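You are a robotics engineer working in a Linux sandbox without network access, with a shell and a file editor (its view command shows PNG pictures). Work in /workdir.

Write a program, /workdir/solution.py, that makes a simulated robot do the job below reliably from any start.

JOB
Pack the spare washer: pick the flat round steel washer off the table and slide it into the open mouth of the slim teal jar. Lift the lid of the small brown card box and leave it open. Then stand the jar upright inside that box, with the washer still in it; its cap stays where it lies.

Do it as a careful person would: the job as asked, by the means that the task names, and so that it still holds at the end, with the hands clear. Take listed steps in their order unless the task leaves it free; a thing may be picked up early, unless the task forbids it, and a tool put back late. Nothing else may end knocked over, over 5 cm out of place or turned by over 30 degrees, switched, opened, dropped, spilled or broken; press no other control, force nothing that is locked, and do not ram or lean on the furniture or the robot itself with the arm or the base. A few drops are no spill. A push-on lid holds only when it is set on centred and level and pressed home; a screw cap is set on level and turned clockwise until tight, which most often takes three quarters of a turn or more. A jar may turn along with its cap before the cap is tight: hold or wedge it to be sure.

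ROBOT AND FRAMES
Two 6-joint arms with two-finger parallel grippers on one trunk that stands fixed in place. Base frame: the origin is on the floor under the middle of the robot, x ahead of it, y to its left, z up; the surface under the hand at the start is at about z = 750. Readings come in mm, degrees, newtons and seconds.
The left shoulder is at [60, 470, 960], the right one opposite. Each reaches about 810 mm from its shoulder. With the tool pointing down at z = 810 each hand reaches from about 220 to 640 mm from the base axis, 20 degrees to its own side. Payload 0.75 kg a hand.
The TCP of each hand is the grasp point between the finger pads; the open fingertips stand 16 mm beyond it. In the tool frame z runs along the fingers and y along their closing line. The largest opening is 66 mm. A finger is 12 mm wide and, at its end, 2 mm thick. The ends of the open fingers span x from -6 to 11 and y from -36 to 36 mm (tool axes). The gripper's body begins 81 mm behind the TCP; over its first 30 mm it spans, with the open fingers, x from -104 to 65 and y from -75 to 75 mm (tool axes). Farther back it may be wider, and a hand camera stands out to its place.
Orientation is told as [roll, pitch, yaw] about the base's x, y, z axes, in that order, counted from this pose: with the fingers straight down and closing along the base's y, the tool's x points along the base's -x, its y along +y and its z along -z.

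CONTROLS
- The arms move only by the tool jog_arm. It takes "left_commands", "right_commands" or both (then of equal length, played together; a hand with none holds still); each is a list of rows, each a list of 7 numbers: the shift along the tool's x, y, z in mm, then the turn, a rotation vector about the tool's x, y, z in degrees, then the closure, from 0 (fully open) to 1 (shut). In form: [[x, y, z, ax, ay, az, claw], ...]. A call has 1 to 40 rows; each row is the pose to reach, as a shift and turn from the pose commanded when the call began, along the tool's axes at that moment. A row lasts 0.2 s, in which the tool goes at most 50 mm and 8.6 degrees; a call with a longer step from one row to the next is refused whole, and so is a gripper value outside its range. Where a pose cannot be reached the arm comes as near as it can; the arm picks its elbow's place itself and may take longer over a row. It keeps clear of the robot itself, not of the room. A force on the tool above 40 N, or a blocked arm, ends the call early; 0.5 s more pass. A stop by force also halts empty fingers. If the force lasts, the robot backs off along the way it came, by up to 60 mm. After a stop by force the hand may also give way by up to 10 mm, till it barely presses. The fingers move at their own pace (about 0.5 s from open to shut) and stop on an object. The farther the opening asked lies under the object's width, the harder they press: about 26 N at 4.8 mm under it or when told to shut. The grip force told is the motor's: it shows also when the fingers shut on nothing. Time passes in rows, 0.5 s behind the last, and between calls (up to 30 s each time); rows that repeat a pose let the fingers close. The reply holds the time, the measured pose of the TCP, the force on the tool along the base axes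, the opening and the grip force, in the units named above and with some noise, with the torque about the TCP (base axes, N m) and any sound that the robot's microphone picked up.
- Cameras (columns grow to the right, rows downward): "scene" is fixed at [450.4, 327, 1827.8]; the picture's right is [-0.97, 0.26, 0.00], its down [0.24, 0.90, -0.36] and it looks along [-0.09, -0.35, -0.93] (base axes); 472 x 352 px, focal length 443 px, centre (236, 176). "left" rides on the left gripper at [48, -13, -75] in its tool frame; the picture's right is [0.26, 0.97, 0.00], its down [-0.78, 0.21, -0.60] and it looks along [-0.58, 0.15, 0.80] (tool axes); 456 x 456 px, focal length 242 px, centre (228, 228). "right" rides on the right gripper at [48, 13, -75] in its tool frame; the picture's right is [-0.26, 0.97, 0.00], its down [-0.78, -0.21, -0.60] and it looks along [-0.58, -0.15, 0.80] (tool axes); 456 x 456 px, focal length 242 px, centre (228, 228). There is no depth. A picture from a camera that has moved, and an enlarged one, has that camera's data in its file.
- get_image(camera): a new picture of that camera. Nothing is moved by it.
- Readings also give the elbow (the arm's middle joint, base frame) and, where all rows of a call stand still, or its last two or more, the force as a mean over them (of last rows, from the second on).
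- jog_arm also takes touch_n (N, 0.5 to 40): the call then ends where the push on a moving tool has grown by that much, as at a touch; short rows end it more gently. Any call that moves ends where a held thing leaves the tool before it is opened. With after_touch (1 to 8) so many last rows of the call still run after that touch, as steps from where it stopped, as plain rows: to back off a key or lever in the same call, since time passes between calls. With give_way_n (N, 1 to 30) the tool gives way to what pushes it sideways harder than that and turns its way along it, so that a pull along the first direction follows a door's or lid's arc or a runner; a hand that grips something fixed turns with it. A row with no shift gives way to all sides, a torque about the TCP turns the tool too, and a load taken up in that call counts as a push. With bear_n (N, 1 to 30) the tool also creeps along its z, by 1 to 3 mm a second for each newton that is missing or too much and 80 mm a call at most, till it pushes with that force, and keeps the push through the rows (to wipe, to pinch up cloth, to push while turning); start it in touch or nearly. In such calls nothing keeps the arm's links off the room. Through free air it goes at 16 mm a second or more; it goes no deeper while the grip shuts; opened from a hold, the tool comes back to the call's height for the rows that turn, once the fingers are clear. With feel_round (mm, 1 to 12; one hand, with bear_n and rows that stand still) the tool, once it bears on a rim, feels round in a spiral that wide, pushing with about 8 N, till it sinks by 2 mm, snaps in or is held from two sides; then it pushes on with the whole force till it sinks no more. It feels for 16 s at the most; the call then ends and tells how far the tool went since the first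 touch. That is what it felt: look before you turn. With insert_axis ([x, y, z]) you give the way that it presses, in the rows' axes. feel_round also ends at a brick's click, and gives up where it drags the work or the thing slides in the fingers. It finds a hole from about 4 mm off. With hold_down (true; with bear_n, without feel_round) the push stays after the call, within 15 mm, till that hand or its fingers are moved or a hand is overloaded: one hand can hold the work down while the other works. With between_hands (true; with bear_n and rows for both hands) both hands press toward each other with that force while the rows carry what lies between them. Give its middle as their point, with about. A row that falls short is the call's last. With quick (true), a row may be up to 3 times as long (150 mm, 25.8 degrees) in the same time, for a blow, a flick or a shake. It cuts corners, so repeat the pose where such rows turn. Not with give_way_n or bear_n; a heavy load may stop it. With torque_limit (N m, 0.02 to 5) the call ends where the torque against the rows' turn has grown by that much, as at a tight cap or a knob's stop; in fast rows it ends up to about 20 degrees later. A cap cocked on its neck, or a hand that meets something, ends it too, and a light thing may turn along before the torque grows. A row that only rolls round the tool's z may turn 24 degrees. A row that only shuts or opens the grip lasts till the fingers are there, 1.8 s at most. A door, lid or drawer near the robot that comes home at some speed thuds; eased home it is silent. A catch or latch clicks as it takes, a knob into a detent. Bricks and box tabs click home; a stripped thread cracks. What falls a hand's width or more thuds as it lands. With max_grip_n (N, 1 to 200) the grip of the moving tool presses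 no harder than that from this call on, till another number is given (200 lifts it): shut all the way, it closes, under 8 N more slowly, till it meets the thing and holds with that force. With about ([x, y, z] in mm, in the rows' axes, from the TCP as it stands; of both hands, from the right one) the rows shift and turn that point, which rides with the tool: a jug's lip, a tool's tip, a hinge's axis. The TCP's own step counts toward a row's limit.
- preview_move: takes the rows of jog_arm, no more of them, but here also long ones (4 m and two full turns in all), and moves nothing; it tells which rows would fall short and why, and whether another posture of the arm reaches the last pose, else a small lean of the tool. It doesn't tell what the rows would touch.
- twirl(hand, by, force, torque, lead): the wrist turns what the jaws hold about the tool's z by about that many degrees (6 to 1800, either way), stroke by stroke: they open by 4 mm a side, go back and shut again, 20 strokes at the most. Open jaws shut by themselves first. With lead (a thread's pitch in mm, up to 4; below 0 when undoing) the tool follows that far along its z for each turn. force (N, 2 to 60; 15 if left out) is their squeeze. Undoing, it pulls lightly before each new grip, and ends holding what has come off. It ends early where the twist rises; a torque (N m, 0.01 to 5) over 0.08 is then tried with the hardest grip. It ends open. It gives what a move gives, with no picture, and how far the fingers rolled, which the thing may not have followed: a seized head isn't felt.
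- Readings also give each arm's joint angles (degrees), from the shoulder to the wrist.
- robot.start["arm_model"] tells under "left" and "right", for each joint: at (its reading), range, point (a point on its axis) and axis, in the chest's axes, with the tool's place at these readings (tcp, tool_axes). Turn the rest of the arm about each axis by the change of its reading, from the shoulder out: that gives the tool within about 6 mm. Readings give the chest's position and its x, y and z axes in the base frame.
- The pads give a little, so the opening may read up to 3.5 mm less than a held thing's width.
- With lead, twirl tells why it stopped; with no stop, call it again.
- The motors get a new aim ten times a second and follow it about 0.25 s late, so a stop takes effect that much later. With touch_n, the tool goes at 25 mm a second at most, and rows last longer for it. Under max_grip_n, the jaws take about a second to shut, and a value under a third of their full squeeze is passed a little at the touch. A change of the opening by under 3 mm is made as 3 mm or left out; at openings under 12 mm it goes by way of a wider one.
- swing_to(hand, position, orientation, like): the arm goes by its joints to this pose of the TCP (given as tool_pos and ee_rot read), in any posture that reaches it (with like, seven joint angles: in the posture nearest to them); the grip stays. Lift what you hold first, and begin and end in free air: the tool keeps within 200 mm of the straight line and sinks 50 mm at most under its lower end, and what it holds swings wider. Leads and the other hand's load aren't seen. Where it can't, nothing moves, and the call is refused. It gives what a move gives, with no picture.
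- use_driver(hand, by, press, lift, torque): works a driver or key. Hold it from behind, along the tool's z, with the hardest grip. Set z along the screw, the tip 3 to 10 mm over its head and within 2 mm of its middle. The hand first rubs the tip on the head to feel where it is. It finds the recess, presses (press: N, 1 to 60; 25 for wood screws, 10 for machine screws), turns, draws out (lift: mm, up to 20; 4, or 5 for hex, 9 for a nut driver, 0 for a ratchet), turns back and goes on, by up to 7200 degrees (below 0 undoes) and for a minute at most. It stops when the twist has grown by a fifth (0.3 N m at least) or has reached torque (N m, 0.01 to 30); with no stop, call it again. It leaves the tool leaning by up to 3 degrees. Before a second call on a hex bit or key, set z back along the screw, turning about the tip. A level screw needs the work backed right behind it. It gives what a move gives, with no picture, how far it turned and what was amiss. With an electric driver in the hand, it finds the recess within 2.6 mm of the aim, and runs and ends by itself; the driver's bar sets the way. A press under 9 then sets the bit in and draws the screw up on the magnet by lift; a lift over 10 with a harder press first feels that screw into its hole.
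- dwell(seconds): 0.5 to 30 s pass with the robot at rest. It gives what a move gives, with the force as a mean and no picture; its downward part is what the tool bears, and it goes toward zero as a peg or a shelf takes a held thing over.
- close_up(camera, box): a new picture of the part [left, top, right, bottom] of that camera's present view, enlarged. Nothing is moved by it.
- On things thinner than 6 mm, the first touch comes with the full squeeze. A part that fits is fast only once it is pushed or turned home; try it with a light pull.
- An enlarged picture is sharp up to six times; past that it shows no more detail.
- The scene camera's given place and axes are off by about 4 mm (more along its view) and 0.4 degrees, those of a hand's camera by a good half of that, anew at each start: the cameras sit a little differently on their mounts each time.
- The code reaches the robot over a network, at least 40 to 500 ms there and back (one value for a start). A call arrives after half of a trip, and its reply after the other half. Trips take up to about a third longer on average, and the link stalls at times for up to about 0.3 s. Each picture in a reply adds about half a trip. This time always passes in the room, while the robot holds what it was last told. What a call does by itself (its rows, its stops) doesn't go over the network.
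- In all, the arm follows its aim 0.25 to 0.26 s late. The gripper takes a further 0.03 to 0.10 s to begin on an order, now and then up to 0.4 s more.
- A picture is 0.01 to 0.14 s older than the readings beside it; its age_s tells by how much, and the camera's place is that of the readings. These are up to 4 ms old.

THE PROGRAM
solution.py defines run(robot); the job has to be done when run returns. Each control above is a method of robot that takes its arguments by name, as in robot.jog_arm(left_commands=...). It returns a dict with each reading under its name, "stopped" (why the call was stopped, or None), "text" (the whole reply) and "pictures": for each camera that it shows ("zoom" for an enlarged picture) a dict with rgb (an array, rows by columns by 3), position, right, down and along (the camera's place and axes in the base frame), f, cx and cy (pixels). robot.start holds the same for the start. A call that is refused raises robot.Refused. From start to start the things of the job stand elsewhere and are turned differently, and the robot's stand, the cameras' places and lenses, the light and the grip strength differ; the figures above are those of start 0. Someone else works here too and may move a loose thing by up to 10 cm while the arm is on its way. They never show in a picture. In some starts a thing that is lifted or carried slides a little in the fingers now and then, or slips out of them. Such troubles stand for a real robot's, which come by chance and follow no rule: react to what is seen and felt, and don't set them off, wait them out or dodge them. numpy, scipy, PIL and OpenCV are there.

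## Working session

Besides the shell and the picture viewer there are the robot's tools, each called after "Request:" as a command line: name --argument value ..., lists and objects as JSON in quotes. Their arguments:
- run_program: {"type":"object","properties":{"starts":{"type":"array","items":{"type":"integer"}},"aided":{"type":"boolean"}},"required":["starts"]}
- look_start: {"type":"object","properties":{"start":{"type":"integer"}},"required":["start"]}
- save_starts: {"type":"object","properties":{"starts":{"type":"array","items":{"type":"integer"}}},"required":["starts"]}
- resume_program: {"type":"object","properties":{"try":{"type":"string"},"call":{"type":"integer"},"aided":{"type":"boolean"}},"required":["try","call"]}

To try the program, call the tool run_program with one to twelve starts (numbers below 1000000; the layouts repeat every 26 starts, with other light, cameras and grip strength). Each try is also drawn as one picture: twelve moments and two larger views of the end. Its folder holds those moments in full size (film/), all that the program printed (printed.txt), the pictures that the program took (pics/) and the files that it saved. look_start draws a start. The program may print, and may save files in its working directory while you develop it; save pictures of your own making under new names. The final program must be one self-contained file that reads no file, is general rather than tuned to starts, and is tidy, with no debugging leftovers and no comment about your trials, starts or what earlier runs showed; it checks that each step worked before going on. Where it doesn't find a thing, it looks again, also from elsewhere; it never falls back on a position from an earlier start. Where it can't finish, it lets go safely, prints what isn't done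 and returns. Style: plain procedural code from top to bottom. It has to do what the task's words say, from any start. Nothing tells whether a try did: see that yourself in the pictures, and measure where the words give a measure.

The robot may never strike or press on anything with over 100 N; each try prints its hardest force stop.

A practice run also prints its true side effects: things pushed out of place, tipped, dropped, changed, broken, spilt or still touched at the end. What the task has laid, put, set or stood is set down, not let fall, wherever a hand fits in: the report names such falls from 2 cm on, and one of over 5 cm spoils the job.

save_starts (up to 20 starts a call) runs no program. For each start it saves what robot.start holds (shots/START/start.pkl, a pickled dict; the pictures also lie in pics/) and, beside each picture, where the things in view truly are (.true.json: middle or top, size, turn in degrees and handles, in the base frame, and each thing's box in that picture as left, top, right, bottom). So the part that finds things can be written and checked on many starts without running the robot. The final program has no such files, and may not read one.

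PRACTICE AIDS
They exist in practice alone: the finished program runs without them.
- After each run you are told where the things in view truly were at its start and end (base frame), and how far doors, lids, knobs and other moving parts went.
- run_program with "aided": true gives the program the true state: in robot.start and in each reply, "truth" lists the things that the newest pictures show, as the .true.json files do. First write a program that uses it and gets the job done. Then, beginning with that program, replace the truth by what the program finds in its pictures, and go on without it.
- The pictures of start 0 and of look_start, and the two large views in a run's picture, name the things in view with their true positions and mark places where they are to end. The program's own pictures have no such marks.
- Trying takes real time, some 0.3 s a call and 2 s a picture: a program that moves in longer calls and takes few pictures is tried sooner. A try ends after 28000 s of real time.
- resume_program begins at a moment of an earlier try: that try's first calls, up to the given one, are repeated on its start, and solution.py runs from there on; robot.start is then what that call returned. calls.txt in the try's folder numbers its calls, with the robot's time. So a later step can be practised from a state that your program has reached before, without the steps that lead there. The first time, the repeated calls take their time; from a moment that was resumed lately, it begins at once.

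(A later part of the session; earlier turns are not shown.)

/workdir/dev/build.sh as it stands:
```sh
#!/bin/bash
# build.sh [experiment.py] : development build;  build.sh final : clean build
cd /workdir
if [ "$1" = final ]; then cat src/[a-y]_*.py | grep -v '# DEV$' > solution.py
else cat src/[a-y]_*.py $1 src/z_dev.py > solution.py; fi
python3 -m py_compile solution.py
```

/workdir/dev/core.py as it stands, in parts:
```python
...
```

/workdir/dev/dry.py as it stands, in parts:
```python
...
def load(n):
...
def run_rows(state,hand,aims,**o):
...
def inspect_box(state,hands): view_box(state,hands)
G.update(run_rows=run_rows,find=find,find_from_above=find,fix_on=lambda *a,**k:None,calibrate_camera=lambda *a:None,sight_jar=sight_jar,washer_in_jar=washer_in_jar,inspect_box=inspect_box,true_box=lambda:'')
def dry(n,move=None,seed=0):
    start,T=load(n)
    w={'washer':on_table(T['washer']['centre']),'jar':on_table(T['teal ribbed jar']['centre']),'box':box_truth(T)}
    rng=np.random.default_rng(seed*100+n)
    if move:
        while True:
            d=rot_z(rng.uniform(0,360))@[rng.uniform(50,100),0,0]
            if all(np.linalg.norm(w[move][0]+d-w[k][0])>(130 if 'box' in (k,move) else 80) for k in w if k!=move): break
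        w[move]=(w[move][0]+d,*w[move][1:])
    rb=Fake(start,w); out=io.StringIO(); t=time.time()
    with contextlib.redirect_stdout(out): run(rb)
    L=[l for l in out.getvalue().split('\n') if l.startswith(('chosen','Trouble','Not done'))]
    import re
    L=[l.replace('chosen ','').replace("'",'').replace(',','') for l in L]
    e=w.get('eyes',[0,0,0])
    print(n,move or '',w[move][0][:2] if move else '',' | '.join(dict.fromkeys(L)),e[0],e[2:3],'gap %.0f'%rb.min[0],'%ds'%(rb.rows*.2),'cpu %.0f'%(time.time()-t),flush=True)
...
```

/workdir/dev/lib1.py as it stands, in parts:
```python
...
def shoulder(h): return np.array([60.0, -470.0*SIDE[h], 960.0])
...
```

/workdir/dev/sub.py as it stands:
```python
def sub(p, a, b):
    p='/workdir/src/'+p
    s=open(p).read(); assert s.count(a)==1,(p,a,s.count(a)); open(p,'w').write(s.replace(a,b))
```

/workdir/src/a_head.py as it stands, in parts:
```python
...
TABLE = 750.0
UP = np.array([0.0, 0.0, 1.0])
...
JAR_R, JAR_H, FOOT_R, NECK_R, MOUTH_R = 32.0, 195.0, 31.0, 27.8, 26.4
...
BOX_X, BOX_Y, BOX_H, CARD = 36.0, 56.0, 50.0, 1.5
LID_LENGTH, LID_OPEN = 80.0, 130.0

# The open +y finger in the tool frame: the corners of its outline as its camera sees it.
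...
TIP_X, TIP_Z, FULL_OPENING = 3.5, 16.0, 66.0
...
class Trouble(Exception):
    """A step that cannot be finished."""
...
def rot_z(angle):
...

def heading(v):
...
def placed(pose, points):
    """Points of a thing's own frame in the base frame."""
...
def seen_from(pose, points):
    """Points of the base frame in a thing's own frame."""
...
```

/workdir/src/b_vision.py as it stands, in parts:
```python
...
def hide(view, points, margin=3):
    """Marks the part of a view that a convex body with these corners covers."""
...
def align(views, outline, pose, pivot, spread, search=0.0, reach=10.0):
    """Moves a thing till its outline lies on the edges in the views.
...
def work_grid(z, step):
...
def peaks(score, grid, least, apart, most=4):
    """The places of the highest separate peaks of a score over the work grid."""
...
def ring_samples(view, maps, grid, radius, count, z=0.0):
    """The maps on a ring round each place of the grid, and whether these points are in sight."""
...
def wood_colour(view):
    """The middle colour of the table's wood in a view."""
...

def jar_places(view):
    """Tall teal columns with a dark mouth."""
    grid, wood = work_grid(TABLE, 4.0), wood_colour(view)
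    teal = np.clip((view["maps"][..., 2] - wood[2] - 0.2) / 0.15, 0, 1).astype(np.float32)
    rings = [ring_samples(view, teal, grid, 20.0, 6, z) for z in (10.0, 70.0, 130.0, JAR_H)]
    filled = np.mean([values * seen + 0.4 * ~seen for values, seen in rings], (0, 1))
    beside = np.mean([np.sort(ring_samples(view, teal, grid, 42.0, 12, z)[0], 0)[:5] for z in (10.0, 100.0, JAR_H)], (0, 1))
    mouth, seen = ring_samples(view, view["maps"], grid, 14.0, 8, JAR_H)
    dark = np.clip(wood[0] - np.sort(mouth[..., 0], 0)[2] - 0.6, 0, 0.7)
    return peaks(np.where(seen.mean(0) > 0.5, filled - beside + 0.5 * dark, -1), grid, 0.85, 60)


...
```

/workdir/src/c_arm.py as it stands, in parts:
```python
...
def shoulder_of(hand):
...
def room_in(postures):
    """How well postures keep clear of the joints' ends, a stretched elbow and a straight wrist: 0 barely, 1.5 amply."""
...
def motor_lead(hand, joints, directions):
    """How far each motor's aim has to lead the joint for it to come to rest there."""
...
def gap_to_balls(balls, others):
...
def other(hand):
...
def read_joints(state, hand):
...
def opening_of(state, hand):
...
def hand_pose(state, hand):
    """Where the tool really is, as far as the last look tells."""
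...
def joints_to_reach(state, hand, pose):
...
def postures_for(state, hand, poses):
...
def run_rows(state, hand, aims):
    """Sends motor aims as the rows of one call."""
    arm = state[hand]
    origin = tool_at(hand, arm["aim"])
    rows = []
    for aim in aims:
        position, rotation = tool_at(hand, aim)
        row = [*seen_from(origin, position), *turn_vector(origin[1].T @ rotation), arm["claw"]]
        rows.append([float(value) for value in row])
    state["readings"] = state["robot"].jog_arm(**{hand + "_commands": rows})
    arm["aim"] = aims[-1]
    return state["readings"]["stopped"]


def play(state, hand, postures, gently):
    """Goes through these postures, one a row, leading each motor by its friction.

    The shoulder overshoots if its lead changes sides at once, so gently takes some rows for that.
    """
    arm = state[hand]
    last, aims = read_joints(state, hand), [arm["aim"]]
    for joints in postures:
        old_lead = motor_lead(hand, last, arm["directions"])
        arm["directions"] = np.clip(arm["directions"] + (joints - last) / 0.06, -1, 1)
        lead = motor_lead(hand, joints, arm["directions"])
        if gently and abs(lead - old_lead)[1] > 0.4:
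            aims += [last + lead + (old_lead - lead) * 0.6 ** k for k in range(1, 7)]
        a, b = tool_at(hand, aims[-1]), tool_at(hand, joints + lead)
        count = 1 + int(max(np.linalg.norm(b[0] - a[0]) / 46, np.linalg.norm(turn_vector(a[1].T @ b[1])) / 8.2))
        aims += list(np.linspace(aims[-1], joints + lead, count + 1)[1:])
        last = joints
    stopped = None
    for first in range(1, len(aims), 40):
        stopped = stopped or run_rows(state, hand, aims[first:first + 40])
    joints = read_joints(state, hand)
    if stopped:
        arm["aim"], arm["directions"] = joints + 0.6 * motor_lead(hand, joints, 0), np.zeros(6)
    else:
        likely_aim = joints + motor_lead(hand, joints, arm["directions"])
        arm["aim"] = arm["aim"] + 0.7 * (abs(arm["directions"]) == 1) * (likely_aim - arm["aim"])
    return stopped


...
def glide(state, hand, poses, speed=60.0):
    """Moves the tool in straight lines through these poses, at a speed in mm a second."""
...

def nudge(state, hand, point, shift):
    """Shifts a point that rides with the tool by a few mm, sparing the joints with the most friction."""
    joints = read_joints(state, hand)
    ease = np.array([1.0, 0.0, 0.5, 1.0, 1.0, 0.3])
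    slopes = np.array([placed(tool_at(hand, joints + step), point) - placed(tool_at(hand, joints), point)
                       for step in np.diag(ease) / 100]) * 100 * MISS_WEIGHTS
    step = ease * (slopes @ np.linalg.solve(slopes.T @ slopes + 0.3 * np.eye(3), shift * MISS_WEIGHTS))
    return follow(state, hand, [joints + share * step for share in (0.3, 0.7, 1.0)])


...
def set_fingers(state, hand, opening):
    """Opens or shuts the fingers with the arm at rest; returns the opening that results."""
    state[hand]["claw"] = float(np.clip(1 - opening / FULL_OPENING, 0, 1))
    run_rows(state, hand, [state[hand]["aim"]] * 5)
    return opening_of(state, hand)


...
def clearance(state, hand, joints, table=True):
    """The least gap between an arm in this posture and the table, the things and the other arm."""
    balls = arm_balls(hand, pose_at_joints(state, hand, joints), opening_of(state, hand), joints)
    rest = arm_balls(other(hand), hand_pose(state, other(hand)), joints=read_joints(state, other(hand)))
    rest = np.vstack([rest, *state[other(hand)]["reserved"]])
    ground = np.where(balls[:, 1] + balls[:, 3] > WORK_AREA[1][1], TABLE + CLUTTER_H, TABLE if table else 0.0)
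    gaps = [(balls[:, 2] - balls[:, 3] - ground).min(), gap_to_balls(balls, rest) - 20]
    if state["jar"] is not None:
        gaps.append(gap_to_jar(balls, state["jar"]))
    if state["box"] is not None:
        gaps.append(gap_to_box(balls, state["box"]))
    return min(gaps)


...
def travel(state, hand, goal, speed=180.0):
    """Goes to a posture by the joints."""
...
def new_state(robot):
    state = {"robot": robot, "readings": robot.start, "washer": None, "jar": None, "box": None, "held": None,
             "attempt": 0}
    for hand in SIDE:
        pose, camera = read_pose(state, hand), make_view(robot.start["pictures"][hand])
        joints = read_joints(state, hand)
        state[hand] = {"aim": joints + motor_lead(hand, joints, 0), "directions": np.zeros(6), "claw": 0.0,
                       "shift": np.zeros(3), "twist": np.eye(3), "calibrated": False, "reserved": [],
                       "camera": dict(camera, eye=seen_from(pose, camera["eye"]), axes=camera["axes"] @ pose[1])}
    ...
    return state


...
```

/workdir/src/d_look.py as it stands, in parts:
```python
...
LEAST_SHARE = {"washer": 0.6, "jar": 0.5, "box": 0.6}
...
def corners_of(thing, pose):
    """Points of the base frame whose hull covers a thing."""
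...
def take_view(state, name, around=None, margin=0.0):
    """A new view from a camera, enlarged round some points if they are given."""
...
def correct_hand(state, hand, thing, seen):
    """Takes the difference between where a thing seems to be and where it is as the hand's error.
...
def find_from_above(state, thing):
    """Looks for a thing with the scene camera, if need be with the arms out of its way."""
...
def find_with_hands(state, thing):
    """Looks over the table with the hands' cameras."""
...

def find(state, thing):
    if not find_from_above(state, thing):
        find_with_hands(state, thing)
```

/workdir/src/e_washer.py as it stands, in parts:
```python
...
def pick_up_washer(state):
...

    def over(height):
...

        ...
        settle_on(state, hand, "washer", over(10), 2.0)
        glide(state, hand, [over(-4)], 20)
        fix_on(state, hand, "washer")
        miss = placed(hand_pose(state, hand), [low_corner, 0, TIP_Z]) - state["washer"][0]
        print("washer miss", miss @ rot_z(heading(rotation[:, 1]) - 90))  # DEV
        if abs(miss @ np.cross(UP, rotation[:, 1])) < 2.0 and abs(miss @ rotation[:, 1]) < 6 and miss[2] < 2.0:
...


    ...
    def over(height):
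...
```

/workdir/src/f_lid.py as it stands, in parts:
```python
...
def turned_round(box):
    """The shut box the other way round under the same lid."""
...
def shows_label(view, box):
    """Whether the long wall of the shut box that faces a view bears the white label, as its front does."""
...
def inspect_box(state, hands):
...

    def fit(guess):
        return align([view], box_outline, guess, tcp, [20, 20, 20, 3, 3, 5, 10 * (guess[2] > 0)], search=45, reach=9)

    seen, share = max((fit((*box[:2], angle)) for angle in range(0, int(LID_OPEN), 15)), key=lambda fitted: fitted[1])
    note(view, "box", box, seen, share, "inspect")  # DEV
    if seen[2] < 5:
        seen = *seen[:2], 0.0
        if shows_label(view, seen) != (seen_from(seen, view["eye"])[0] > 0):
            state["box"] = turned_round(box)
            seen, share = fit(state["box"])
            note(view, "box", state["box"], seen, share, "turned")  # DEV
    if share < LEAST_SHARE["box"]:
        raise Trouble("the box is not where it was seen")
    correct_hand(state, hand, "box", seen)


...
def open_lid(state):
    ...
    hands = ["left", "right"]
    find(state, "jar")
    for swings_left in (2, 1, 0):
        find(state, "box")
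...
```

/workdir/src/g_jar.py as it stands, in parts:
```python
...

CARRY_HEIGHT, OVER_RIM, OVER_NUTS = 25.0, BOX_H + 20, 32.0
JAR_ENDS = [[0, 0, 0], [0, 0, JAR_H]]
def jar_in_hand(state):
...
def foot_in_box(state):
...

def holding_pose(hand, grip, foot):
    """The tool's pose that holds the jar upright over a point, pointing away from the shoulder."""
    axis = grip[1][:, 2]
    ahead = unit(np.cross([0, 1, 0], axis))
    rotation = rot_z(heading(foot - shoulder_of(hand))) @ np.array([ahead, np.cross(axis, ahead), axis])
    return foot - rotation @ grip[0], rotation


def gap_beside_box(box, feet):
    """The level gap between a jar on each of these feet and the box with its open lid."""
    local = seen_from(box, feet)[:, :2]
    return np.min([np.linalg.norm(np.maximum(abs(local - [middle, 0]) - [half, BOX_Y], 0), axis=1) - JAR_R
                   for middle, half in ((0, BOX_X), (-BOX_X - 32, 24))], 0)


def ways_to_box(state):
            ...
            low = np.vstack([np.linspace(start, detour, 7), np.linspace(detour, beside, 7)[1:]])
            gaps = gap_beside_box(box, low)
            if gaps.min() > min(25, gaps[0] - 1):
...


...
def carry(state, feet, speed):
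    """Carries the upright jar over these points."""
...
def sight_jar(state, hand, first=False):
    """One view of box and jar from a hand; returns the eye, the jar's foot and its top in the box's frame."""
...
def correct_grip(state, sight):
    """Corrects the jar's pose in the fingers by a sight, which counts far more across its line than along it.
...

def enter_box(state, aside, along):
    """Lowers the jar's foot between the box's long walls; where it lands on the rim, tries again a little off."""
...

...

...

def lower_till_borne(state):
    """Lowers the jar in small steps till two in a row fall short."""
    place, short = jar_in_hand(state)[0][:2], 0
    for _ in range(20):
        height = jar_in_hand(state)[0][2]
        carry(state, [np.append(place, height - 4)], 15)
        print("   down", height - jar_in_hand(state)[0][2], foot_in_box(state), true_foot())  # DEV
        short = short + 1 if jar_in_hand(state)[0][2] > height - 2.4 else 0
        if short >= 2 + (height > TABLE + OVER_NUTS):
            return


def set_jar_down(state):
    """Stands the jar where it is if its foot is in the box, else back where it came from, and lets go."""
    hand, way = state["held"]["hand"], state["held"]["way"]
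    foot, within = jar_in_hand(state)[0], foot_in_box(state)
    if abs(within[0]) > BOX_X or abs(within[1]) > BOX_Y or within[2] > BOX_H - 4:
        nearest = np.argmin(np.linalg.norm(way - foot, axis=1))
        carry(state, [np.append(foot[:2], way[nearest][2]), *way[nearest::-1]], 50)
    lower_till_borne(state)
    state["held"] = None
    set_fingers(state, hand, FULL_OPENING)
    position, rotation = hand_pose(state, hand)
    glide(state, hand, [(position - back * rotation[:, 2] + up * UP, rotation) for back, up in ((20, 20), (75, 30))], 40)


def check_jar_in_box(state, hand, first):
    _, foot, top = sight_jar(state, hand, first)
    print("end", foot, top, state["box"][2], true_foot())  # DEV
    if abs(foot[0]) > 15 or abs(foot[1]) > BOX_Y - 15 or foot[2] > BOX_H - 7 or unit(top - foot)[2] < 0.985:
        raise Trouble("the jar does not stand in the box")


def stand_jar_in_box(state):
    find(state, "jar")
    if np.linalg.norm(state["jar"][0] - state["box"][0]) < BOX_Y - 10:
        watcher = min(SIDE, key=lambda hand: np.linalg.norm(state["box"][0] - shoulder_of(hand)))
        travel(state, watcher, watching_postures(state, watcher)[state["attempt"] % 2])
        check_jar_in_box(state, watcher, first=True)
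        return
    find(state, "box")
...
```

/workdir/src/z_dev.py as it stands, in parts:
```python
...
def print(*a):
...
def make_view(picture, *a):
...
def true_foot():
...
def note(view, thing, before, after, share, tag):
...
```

```bash
cd /workdir; cp -r src src_bak3; cd dev; python3 - <<'E'
from sub import sub
# the cap as an obstacle
sub('a_head.py','LID_LENGTH, LID_OPEN = 80.0, 130.0','LID_LENGTH, LID_OPEN = 80.0, 130.0\nCAP_R, CAP_H = 32.0, 20.0')
sub('b_vision.py','''def jar_places(view):
    """Tall teal columns with a dark mouth."""
    grid, wood = work_grid(TABLE, 4.0), wood_colour(view)
    teal = np.clip((view["maps"][..., 2] - wood[2] - 0.2) / 0.15, 0, 1).astype(np.float32)
''','''def teal_map(view):
    return np.clip((view["maps"][..., 2] - wood_colour(view)[2] - 0.2) / 0.15, 0, 1).astype(np.float32)


def cap_places(view):
    """Teal discs of the cap's size."""
    grid, teal = work_grid(TABLE + CAP_H, 4.0), teal_map(view)
    inner, seen = ring_samples(view, teal, grid, 22.0, 8)
    around, _ = ring_samples(view, teal, grid, 48.0, 12)
    return peaks(np.where(seen.all(0), inner.mean(0) - 2 * around.mean(0), -1), grid, 0.7, 60)


def jar_places(view):
    """Tall teal columns with a dark mouth."""
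    grid, wood, teal = work_grid(TABLE, 4.0), wood_colour(view), teal_map(view)
''')
sub('c_arm.py','''    if state["jar"] is not None:
        gaps.append(gap_to_jar''','''    gaps += [gap_to_balls(balls, np.array([[*cap, TABLE, np.hypot(CAP_R, CAP_H)]])) for cap in state["caps"]]
    if state["jar"] is not None:
        gaps.append(gap_to_jar''')
sub('c_arm.py','''"held": None,
             "attempt": 0}''','''"caps": [],
             "held": None, "attempt": 0}''')
sub('d_look.py','''def find(state, thing):
    if not find_from_above(state, thing):
        find_with_hands(state, thing)
''','''def find(state, thing):
    if not find_from_above(state, thing):
        find_with_hands(state, thing)


def find_jar_and_cap(state):
    """Finds the jar, and whatever else may be its cap, which is only to be kept clear of."""
    find(state, "jar")
    view = take_view(state, "scene")
    hide(view, corners_of("jar", state["jar"]))
    state["caps"] = cap_places(view)
    print("caps", state["caps"])  # DEV
''')
sub('e_washer.py','''    find(state, "jar")
    if state["box"] is None:''','''    find_jar_and_cap(state)
    if state["box"] is None:''')
sub('f_lid.py','''    find(state, "jar")
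    for swings''','''    find_jar_and_cap(state)
    for swings''')
sub('g_jar.py','''    find(state, "jar")
    if np.linalg''','''    find_jar_and_cap(state)
    if np.linalg''')
sub('g_jar.py','''def gap_beside_box(box, feet):
    """The level gap between a jar on each of these feet and the box with its open lid."""
    local = seen_from(box, feet)[:, :2]
    return np.min([np.linalg.norm(np.maximum(abs(local - [middle, 0]) - [half, BOX_Y], 0), axis=1) - JAR_R
                   for middle, half in ((0, BOX_X), (-BOX_X - 32, 24))], 0)
''','''def gaps_round_jar(state, feet):
    """The level gap from a jar on each of these feet to the box with its open lid and to the cap."""
    local = seen_from(state["box"], feet)[:, :2]
    gaps = [np.linalg.norm(np.maximum(abs(local - [middle, 0]) - [half, BOX_Y], 0), axis=1)
            for middle, half in ((0, BOX_X), (-BOX_X - 32, 24))]
    gaps += [np.linalg.norm(feet[:, :2] - cap, axis=1) - CAP_R for cap in state["caps"]]
    return np.min(gaps, 0) - JAR_R
''')
sub('g_jar.py','gaps = gap_beside_box(box, low)','gaps = gaps_round_jar(state, low)')

# which way round the shut box stands
sub('f_lid.py','''    seen, share = max((fit((*box[:2], angle)) for angle in range(0, int(LID_OPEN), 15)), key=lambda fitted: fitted[1])
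    note(view, "box", box, seen, share, "inspect")  # DEV
    if seen[2] < 5:
        seen = *seen[:2], 0.0
        if shows_label(view, seen) != (seen_from(seen, view["eye"])[0] > 0):
            state["box"] = turned_round(box)
            seen, share = fit(state["box"])
            note(view, "box", state["box"], seen, share, "turned")  # DEV
    if share < LEAST_SHARE["box"]:
        raise Trouble("the box is not where it was seen")
    correct_hand(state, hand, "box", seen)
''','''    guesses = [(*box[:2], angle) for angle in range(0, int(LID_OPEN), 15)] + [turned_round(box)]
    box, seen, share = max((fit(guess) for guess in guesses), key=lambda fitted: fitted[2] + 0.1 * (fitted[1][2] < 5))
    note(view, "box", box, seen, share, "inspect")  # DEV
    if seen[2] < 5:
        seen = *seen[:2], 0.0
        if shows_label(view, seen) != (seen_from(seen, view["eye"])[0] > 0):
            box, seen, share = fit(turned_round(box))
            note(view, "box", box, seen, share, "turned")  # DEV
    if share < 0.8 - 0.03 * state["attempt"]:
        raise Trouble("the box is not where it was seen")
    state["box"] = box
    correct_hand(state, hand, "box", seen)
''')
sub('f_lid.py','''        return align([view], box_outline, guess, tcp, [20, 20, 20, 3, 3, 5, 10 * (guess[2] > 0)], search=45, reach=9)''',
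'''        return guess, *align([view], box_outline, guess, tcp, [20, 20, 20, 3, 3, 5, 10 * (guess[2] > 0)], search=45, reach=9)''')

# touching down without pressing on
sub('c_arm.py','''def nudge(state, hand, point, shift):''','''def touch_down(state, hand, poses, speed):
    """Goes through poses that lie a little beyond what the tool meets, then takes that push off again."""
    if not glide(state, hand, poses, speed):
        arm, joints = state[hand], read_joints(state, hand)
        short = joints_to_reach(state, hand, poses[-1]) - joints
        run_rows(state, hand, [arm["aim"] - 0.7 * short] * 2)
        arm["aim"] = joints + motor_lead(hand, joints, arm["directions"]) + 0.3 * short


def nudge(state, hand, point, shift):''')
sub('c_arm.py','''    """Opens or shuts the fingers with the arm at rest; returns the opening that results."""
    state[hand]["claw"] = float(np.clip(1 - opening / FULL_OPENING, 0, 1))
    run_rows(state, hand, [state[hand]["aim"]] * 5)
    return opening_of(state, hand)
''','''    """Opens or shuts the fingers with the arm at rest, anew if a force halts them; returns their opening."""
    state[hand]["claw"] = float(np.clip(1 - opening / FULL_OPENING, 0, 1))
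    for _ in range(3):
        if not run_rows(state, hand, [state[hand]["aim"]] * 5):
            break
    return opening_of(state, hand)
''')
sub('c_arm.py','''    arm["aim"] = aims[-1]
    return state["readings"]["stopped"]
''','''    arm["aim"] = aims[-1]
    if state["readings"]["stopped"]:
        joints = read_joints(state, hand)
        arm["aim"], arm["directions"] = joints + 0.6 * motor_lead(hand, joints, 0), np.zeros(6)
    return state["readings"]["stopped"]
''')
sub('c_arm.py','''    joints = read_joints(state, hand)
    if stopped:
        arm["aim"], arm["directions"] = joints + 0.6 * motor_lead(hand, joints, 0), np.zeros(6)
    else:
        likely_aim = joints + motor_lead(hand, joints, arm["directions"])
        arm["aim"] = arm["aim"] + 0.7 * (abs(arm["directions"]) == 1) * (likely_aim - arm["aim"])
    return stopped
''','''    joints = read_joints(state, hand)
    likely_aim = joints + motor_lead(hand, joints, arm["directions"])
    arm["aim"] = arm["aim"] + 0.7 * (abs(arm["directions"]) == 1) * (likely_aim - arm["aim"])
    return stopped
''')
sub('e_washer.py','        glide(state, hand, [over(-4)], 20)\n','        touch_down(state, hand, [over(-4)], 20)\n')
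sub('e_washer.py','''        print("washer miss", miss @ rot_z(heading(rotation[:, 1]) - 90))  # DEV''','''        print("washer miss", miss @ rot_z(heading(rotation[:, 1]) - 90), state["readings"][hand + "_contact_force"])  # DEV''')

# the jar in the box
sub('g_jar.py','CARRY_HEIGHT, OVER_RIM, OVER_NUTS = 25.0, BOX_H + 20, 32.0','CARRY_HEIGHT, OVER_RIM, DEEP_ENOUGH = 25.0, BOX_H + 20, BOX_H - 15')
sub('g_jar.py','''def holding_pose(hand, grip, foot):
    """The tool's pose that holds the jar upright over a point, pointing away from the shoulder."""''','''def holding_pose(hand, grip, foot, twist=0.0):
    """The tool's pose that holds the jar upright over a point, pointing away from the shoulder but for a twist."""''')
sub('g_jar.py','rot_z(heading(foot - shoulder_of(hand))) @ np.array','rot_z(heading(foot - shoulder_of(hand)) + twist) @ np.array')
s=open('/workdir/src/g_jar.py').read()
a=s.index('def enter_box'); b=s.index('def check_jar_in_box')
s=s[:a]+'''def lower_till_borne(state):
    """Lowers the jar in small steps till two in a row fall short, or three while it is still high."""
    place, short = jar_in_hand(state)[0][:2], 0
    for _ in range(20):
        height = jar_in_hand(state)[0][2]
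        carry(state, [np.append(place, height - 4)], 15)
        print("   down", height - jar_in_hand(state)[0][2], foot_in_box(state), true_foot())  # DEV
        short = short + 1 if jar_in_hand(state)[0][2] > height - 2.4 else 0
        if short >= 2 + (height > TABLE + DEEP_ENOUGH - 5):
            return


def enter_box(state, aside, along):
    """Lowers the jar between the box's long walls, which leave it a millimetre on each side, till it is borne.

    Where it catches on the rim, it is lifted and tried again, in the end a little off the middle.
    """
    hand, watcher = state["held"]["hand"], other(state["held"]["hand"])

    def look_from(posture):
        travel(state, watcher, posture, 150)
        correct_grip(state, sight_jar(state, watcher, first=True))

    def go_to(x, z):
        carry(state, [placed(state["box"], [x, np.clip(foot_in_box(state)[1], -4, 4), z])], 20)
        correct_grip(state, sight_jar(state, watcher))

    look_from(aside)
    carry(state, state["held"]["way"][-2:], 50)
    for x in (0, 0, 1.5, -1.5, 3, -3):
        go_to(3, BOX_H + 16)
        look_from(along)
        for z in (BOX_H + 10, BOX_H + 5):
            go_to(x, z)
        for _ in range(4):
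            miss = x - foot_in_box(state)[0]
            if abs(miss) < 0.8:
                break
            nudge(state, hand, state["held"]["grip"][0], 0.8 * miss * state["box"][1][:, 0])
            print("   nudge", miss, x - foot_in_box(state)[0])  # DEV
        go_to(x, BOX_H - 9)
        if foot_in_box(state)[2] < BOX_H - 4:
            lower_till_borne(state)
            if sight_jar(state, watcher)[1][2] < DEEP_ENOUGH:
                return
        print("! caught", foot_in_box(state), true_foot())  # DEV
        go_to(foot_in_box(state)[0], OVER_RIM)
        look_from(aside)
    raise Trouble("the jar does not go into the box")


def bed_jar_in(state):
    """Twists the jar to and fro under a light push, so that loose parts in the box settle flat under it."""
    hand, grip = state["held"]["hand"], state["held"]["grip"]
    poses = [holding_pose(hand, grip, jar_in_hand(state)[0] - 6 * UP, twist) for twist in (0, 9, -9, 9, -9, 9, -9, 0)]
    if room_in(postures_for(state, hand, poses)) > 0.3:
        touch_down(state, hand, poses, 80)
    state["jar"] = jar_in_hand(state)
    print("   bedded", foot_in_box(state), state["readings"][hand + "_contact_force"], true_foot())  # DEV


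def let_jar_go(state):
    hand, state["held"] = state["held"]["hand"], None
    set_fingers(state, hand, FULL_OPENING)
    position, rotation = hand_pose(state, hand)
    glide(state, hand, [(position - back * rotation[:, 2] + up * UP, rotation) for back, up in ((20, 20), (75, 30))], 40)


def set_jar_down(state):
    """Stands the jar where it is if it is deep in the box, else back where it came from."""
    way, foot, within = state["held"]["way"], jar_in_hand(state)[0], foot_in_box(state)
    if abs(within[0]) > BOX_X or abs(within[1]) > BOX_Y or within[2] > DEEP_ENOUGH:
        nearest = np.argmin(np.linalg.norm(way - foot, axis=1))
        carry(state, [np.append(foot[:2], way[nearest][2]), *way[nearest::-1]], 50)
    lower_till_borne(state)
    let_jar_go(state)


'''+s[b:]
s=s.replace('foot[2] > BOX_H - 7 or','foot[2] > DEEP_ENOUGH or').replace('''    set_jar_down(state)
    check_jar_in_box(state, watcher, first=False)''','''    bed_jar_in(state)
    let_jar_go(state)
    check_jar_in_box(state, watcher, first=False)''')
open('/workdir/src/g_jar.py','w').write(s)
E
grep -n "OVER_NUTS\|gap_beside_box" ../src/*.py; sed -i "s/^G.update(run_rows/def find_jar_and_cap(state):\n    find(state,'jar'); v=make_view(state['robot'].start['pictures']['scene']); hide(v,corners_of('jar',state['robot'].world.get('jar0',state['jar']))); state['caps']=cap_places(v)\nG.update(find_jar_and_cap=find_jar_and_cap,run_rows/; s/^    rng=np.random/    w['jar0']=w['jar']\n    rng=np.random/" dry.py; cd ..; dev/build.sh; bash dev/dry2.sh
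```

```text
0   [right 0 0 0] 1.5 | [right 0 55 0] 1.36 | [left 0 48 24 0 -1] 1.08 | [left 40] 0.72 (30, 485) [(80, 485)] gap 62 145s cpu 2
1   [right 0 10 0] 1.19 | [right 0 40 0] 1.12 | [left 0 42 24 0 -1] 1.32 | [left 35] 1.38 (20, 466) [(60, 387)] gap 78 154s cpu 2
2   [right 0 0 0] 1.37 | [right 0 50 0] 1.26 | [left 0 30 0 10 -1] 1.3 | [left 35] 1.5 (-30, 387) [(-80, 574)] gap 88 133s cpu 2
3   [right 0 0 0] 1.5 | [right 0 55 0] 1.24 | [left 0 42 0 0 -1] 1.5 | [left 35] 1.5 (10, 466) [(50, 387)] gap 73 137s cpu 2
4   [right 0 0 -60] 1.45 | [right 0 20 0] 1.5 | [left 0 24 0 40 1] 0.91 | [left 35] 1.5 (-30, 406) [(-80, 485)] gap 93 135s cpu 3
5   [right 0 0 0] 1.5 | [right 0 40 0] 1.35 | [left 0 30 0 10 -1] 1.48 | [left 35] 1.5 (-30, 406) [(-80, 574)] gap 95 137s cpu 2
6   [right 0 0 0] 1.5 | [right 0 35 0] 1.39 | [left 0 42 0 0 1] 1.5 | [left 35] 1.5 (150, 387) [(100, 485)] gap 152 126s cpu 2
7   [right 0 0 0] 1.5 | [right 0 50 0] 1.28 | [left 0 42 0 -10 1] 1.32 | [left 35] 1.5 (160, 406) [(110, 485)] gap 125 125s cpu 2
8   [right 0 0 0] 1.5 | [right 0 20 0] 1.5 | [left 0 24 0 -50 -1] 1.03 | [left 40] 1.21 (-140, 406) [(-90, 485)] gap 54 141s cpu 3
9   [right 0 0 0] 1.5 | [right 0 55 0] 1.08 | [left 0 30 0 0 1] 1.5 | [left 35] 1.5 (160, 466) [(110, 466)] gap 204 133s cpu 2
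10   [right 0 0 0] 1.5 | [right 0 25 0] 1.17 | [left 0 42 0 10 1] 1.5 | [left 35] 1.5 (140, 387) [(90, 406)] gap 92 144s cpu 2
11   [right 0 0 0] 1.5 | [right 0 60 0] 1.02 | [left 0 42 0 -30 1] 1.29 | [left 35] 1.5 (-160, 387) [(-110, 387)] gap 107 134s cpu 2
12   [right 0 0 0] 1.5 | [right 0 20 0] 1.5 | [left 0 42 0 -40 1] 1.37 | [left 40] 1.18 (-170, 387) [(140, 485)] gap 138 150s cpu 2
13   [right 0 0 0] 1.5 | [right 0 55 0] 0.98 | [left 0 42 24 0 1] 1.5 | [left 35] 1.5 (140, 406) [(90, 485)] gap 112 133s cpu 2
14   [right 40 35 0] 1.42 | [right 0 20 0] 1.5 | [left 105 42 0 0 1] 0.89 | [left 0 8 0 0 -1] 1.32 | [left 35] 1.5 (-130, 387) [(-80, 485)] gap 87 155s cpu 4
15   [right 0 0 0] 1.5 | [right 0 20 0] 1.36 | [left 0 42 0 0 -1] 1.5 | [left 35] 1.5 (-10, 485) [(60, 406)] gap 52 153s cpu 2
16   [right 0 0 0] 1.5 | [right 0 20 0] 1.5 | [left 0 42 0 0 -1] 1.5 | [left 35] 1.5 (0, 466) [(50, 387)] gap 105 138s cpu 2
17   [right 0 0 0] 1.5 | [right 0 30 0] 1.3 | [left 0 42 24 -10 1] 1.17 | [left 45] 1.36 (140, 574) [(100, 387)] gap 141 138s cpu 2
18   [right 0 0 0] 1.5 | [right 0 35 0] 1.45 | [left 0 42 24 0 1] 1.5 | [left 45] 1.06 (140, 485) [(90, 485)] gap 155 140s cpu 2
19   [right 0 0 0] 1.5 | [right 0 20 0] 1.5 | [left 0 24 0 30 -1] 1.17 | [right 35] 1.5 (-30, 485) [(-80, 338)] gap 76 136s cpu 3
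20   [right 0 15 0] 1.34 | [right 0 45 0] 1.29 | [left 0 42 24 10 1] 1.44 | [left 40] 1.31 (140, 338) [(90, 406)] gap 93 147s cpu 2
21   [right 0 0 0] 1.5 | [right 0 20 0] 1.5 | [left 0 42 0 -10 1] 1.5 | [left 35] 1.5 (150, 338) [(100, 485)] gap 52 132s cpu 2
22   [right 0 0 0] 1.5 | [right 0 20 0] 1.5 | [left 0 24 0 20 -1] 1.5 | [left 35] 1.5 (50, 485) [(90, 338)] gap 93 139s cpu 3
23   [right 0 0 0] 1.5 | [right 0 30 0] 1.44 | [left 0 42 0 30 -1] 1.5 | [left 35] 1.5 (0, 485) [(60, 406)] gap 65 148s cpu 2
24   [right 0 0 0] 1.15 | [right 0 30 0] 1.29 | [left 0 48 0 10 1] 1.36 | [left 35] 1.5 (120, 406) [(80, 485)] gap 109 147s cpu 2
25   [right 0 0 0] 1.5 | [right 0 45 0] 1.37 | [left 0 42 0 0 -1] 1.5 | [left 35] 1.5 (30, 485) [(80, 485)] gap 77 127s cpu 2
```

```bash
cd /workdir/dev; cat refit.py; python3 - <<'E'
from sub import sub
sub('f_lid.py','key=lambda fitted: fitted[2] + 0.1 * (fitted[1][2] < 5))','key=lambda fitted: fitted[2])')
E
cat > t_insp.py <<'E'
from core import *
for run in sorted(glob.glob('/workdir/runs/02[123]*')):
    D=pickle.load(open(run+'/log.pkl','rb'))
    for view,thing,before,after,tag,call in D['fits']:
        if tag!='inspect': continue
        v=dict(make_view({'rgb':view['rgb'],'f':view['f'],'cx':view['centre'][0],'cy':view['centre'][1]},view['eye'],view['axes']),hidden=view['hidden'])
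        tcp=view['eye']+80*view['axes'][2]
        box=before
        G=[(*box[:2], a) for a in range(0,130,15)]+[turned_round(box)]
        F=[align([v], box_outline, g, tcp, [20, 20, 20, 3, 3, 5, 10 * (g[2] > 0)], search=45, reach=9) for g in G]
        print(run[-11:], after[2], ' '.join('%.0f:%.2f'%(f[0][2],f[1]) for f in F))
E
python3 t_insp.py
```

```text
from core import *
import time
def fits(run):
    d=pickle.load(open(f'/workdir/runs/{run}/log.pkl','rb'))
    out=[]
    for n,(view,thing,before,after,tag,call) in enumerate(d['fits']):
        v=dict(view); w=make_view({'rgb':v['rgb'],'f':1,'cx':0,'cy':0},np.zeros(3),np.eye(3)); v['maps']=w['maps']; v['colours']=w['colours']
        out.append((n,v,thing,before,after,tag,call))
    return out
if __name__=='__main__':
    ims=[]
    for run in sys.argv[2:]:
        for n,v,thing,before,after,tag,call in fits(run):
            if thing!=sys.argv[1] or tag=='inside': continue
            t=time.time()
            if 'scene' in tag: pose,share=align([v],OUTLINES[thing],before,before[0],[20,20,1.2,.4,.4,12],search=10,reach=8)
            else: pose,share=align([v],OUTLINES[thing],before,v['eye'],[8,8,8,2,2,2*(thing=='box')],search=20,reach=8)
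            print(run,n,tag,round(share,2),pose[0]-after[0],turn_vector(pose[1]@after[1].T),round(time.time()-t,2))
            ims.append(draw(v,v['rgb'],[(OUTLINES[thing],pose,(255,0,0))]))
    mont(ims[:15],'/workdir/dev/m1.png',5)
021_start30 0.0 0:0.99 0:0.98 28:0.56 44:0.55 60:0.55 74:0.55 89:0.56 104:0.68 120:0.57 0:0.75
021_start30 125.2 -0:0.73 -1:0.71 30:0.56 45:0.56 60:0.56 75:0.57 90:0.58 110:0.76 125:0.95 0:0.92
021_start34 0.0 0:1.00 1:0.99 34:0.62 46:0.57 60:0.56 82:0.65 83:0.65 106:0.70 118:0.57 0:0.75
021_start34 119.1 -0:0.69 20:0.62 21:0.62 39:0.62 74:0.66 76:0.65 78:0.65 106:0.72 119:0.99 -0:0.88
021_start37 -0.0 -0:1.00 -0:0.99 28:0.57 44:0.56 60:0.55 75:0.55 90:0.56 106:0.69 120:0.52 0:0.72
021_start37 0.0 0:1.00 0:1.00 27:0.56 44:0.56 59:0.55 75:0.56 90:0.56 105:0.66 121:0.52 0:0.69
021_start37 122.4 -0:0.73 -1:0.73 30:0.56 45:0.55 61:0.57 75:0.57 90:0.59 106:0.76 122:0.98 0:0.93
021_start38 0.6 0:0.96 1:0.97 28:0.57 44:0.55 59:0.54 75:0.54 92:0.55 104:0.54 121:0.50 0:0.73
021_start38 121.6 -0:0.73 -1:0.73 30:0.57 45:0.57 60:0.58 75:0.59 90:0.61 107:0.73 122:0.99 0:0.97
021_start40 0.3 0:0.98 0:0.99 16:0.57 40:0.47 57:0.48 74:0.47 90:0.53 110:0.70 123:0.52 0:0.73
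021_start40 31.3 0:0.55 31:0.98 31:0.98 31:0.98 32:0.98 90:0.75 92:0.78 95:0.79 119:0.52 -0:0.59
021_start40 124.9 -0:0.65 4:0.64 29:0.50 43:0.48 59:0.48 75:0.47 89:0.50 118:0.72 125:0.99 0:0.89
021_start45 0.0 0:1.00 1:0.99 29:0.62 45:0.63 54:0.53 73:0.45 90:0.43 105:0.43 120:0.43 -0:0.54
021_start45 118.6 -0:0.90 -0:0.90 28:0.61 45:0.62 56:0.55 77:0.50 118:0.99 119:0.98 119:0.98 -0:0.76
022_start52 0.0 0:1.00 2:0.99 29:0.74 46:0.58 60:0.57 98:0.55 100:0.56 102:0.57 124:0.57 0:0.75
022_start52 121.5 -0:0.79 -2:0.78 30:0.63 45:0.54 71:0.51 81:0.58 119:0.99 121:0.99 122:0.99 -0:0.73
022_start53 1.8 0:0.98 2:1.00 28:0.72 41:0.61 60:0.57 75:0.31 90:0.31 105:0.31 120:0.31 0:0.74
022_start53 121.7 -0:0.77 -2:0.77 30:0.62 48:0.51 71:0.45 101:0.74 95:0.44 122:1.00 123:1.00 -0:0.76
022_start54 0.0 0:1.00 1:1.00 28:0.56 44:0.54 60:0.53 76:0.53 91:0.48 105:0.50 120:0.50 -0:0.70
022_start54 119.2 -0:0.61 -0:0.61 30:0.48 46:0.49 58:0.50 75:0.48 88:0.54 113:0.74 119:0.93 0:0.85
022_start56 0.3 0:0.98 0:0.99 28:0.57 44:0.55 60:0.55 74:0.55 92:0.56 104:0.69 120:0.57 0:0.76
022_start56 122.5 -0:0.71 -1:0.71 30:0.56 45:0.56 60:0.56 75:0.57 90:0.58 110:0.75 122:0.99 0:0.92
022_start57 0.0 0:0.99 1:0.98 27:0.55 44:0.53 60:0.53 75:0.52 90:0.53 105:0.53 121:0.48 0:0.73
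022_start57 118.7 -0:0.61 13:0.52 44:0.52 47:0.49 57:0.49 80:0.51 89:0.51 109:0.69 119:0.90 -0:0.79
022_start59 0.0 0:1.00 1:1.00 29:0.74 45:0.74 60:0.58 71:0.51 79:0.52 105:0.52 120:0.52 -0:0.76
022_start59 120.1 0:0.85 15:0.26 27:0.68 48:0.58 68:0.34 79:0.47 120:1.00 121:1.00 121:1.00 0:0.24
022_start60 0.7 0:0.99 1:0.99 20:0.59 38:0.62 63:0.57 82:0.65 83:0.62 104:0.69 119:0.53 0:0.76
022_start60 123.1 -0:0.70 17:0.60 33:0.61 34:0.61 82:0.67 82:0.67 84:0.66 110:0.75 123:0.99 -0:0.92
022_start61 0.0 0:1.00 0:1.00 30:0.32 44:0.60 60:0.25 75:0.29 90:0.30 105:0.30 120:0.30 0:0.75
022_start61 120.6 -0:0.92 0:0.92 25:0.74 48:0.32 64:0.38 80:0.49 95:0.39 121:1.00 121:1.00 -0:0.54
022_start63 0.0 0:1.00 1:1.00 28:0.56 44:0.56 59:0.55 75:0.56 90:0.56 102:0.69 122:0.51 0:0.76
022_start63 121.9 -0:0.72 -1:0.73 32:0.56 45:0.55 60:0.56 75:0.57 90:0.58 106:0.76 122:0.99 0:0.94
022_start65 1.2 0:0.97 1:1.00 29:0.70 45:0.72 60:0.56 75:0.49 90:0.49 105:0.49 120:0.50 0:0.71
022_start65 116.3 0:0.86 4:0.85 28:0.71 56:0.50 81:0.66 101:0.77 116:0.98 117:0.98 118:0.98 -0:0.50
022_start66 0.0 0:0.97 0:0.97 22:0.47 41:0.54 60:0.55 75:0.55 90:0.56 110:0.73 122:0.59 0:0.72
022_start66 28.1 0:0.56 28:0.98 28:0.98 28:0.97 58:0.75 90:0.75 92:0.78 105:0.59 120:0.52 -0:0.51
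022_start66 124.7 -0:0.65 11:0.53 27:0.49 44:0.47 59:0.47 73:0.47 89:0.47 116:0.68 125:0.97 0:0.87
022_start67 122.8 0:0.72 0:0.60 26:0.59 44:0.54 60:0.54 75:0.28 90:0.28 106:0.69 123:0.75 0:0.99
022_start67 121.5 0:0.71 -1:0.44 14:0.37 44:0.55 61:0.28 74:0.55 89:0.55 108:0.70 122:0.75 0:0.97
022_start67 0.0 0:0.75 9:0.62 4:0.38 44:0.54 60:0.28 75:0.28 90:0.28 106:0.69 120:0.72 0:1.00
022_start67 122.3 0:0.68 0:0.68 49:0.57 52:0.58 64:0.59 71:0.60 90:0.57 110:0.76 122:0.98 0:0.90
023_start52 0.0 0:1.00 1:0.99 29:0.71 45:0.57 60:0.57 97:0.56 98:0.55 99:0.57 127:0.58 0:0.75
023_start52 121.2 -0:0.78 -1:0.79 30:0.64 45:0.53 72:0.51 81:0.57 120:0.98 121:0.99 122:0.99 -0:0.73
023_start52 120.3 -0:0.76 -2:0.80 30:0.64 47:0.54 71:0.50 80:0.56 120:1.00 122:1.00 122:1.00 -0:0.73
023_start52 121.3 -0:0.82 -1:0.85 29:0.67 51:0.57 67:0.56 100:0.87 104:0.89 121:1.00 122:1.00 -0:0.38
023_start57 0.8 0:0.97 1:0.98 27:0.55 44:0.54 60:0.53 75:0.53 90:0.53 105:0.52 120:0.48 0:0.72
023_start57 119.2 -0:0.68 11:0.54 30:0.51 45:0.51 60:0.52 75:0.53 90:0.56 109:0.68 119:0.95 0:0.88
```

```bash
cd /workdir/dev; python3 - <<'E'
from sub import sub
sub('f_lid.py','''    box, seen, share = max((fit(guess) for guess in guesses), key=lambda fitted: fitted[2])
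''','''    box, seen, share = max(map(fit, guesses), key=lambda fitted: fitted[2] + 0.1 * (abs(fitted[1][2] - box[2]) < 25))
''')
E
cd ..; dev/build.sh
```

```text
(no output)
```

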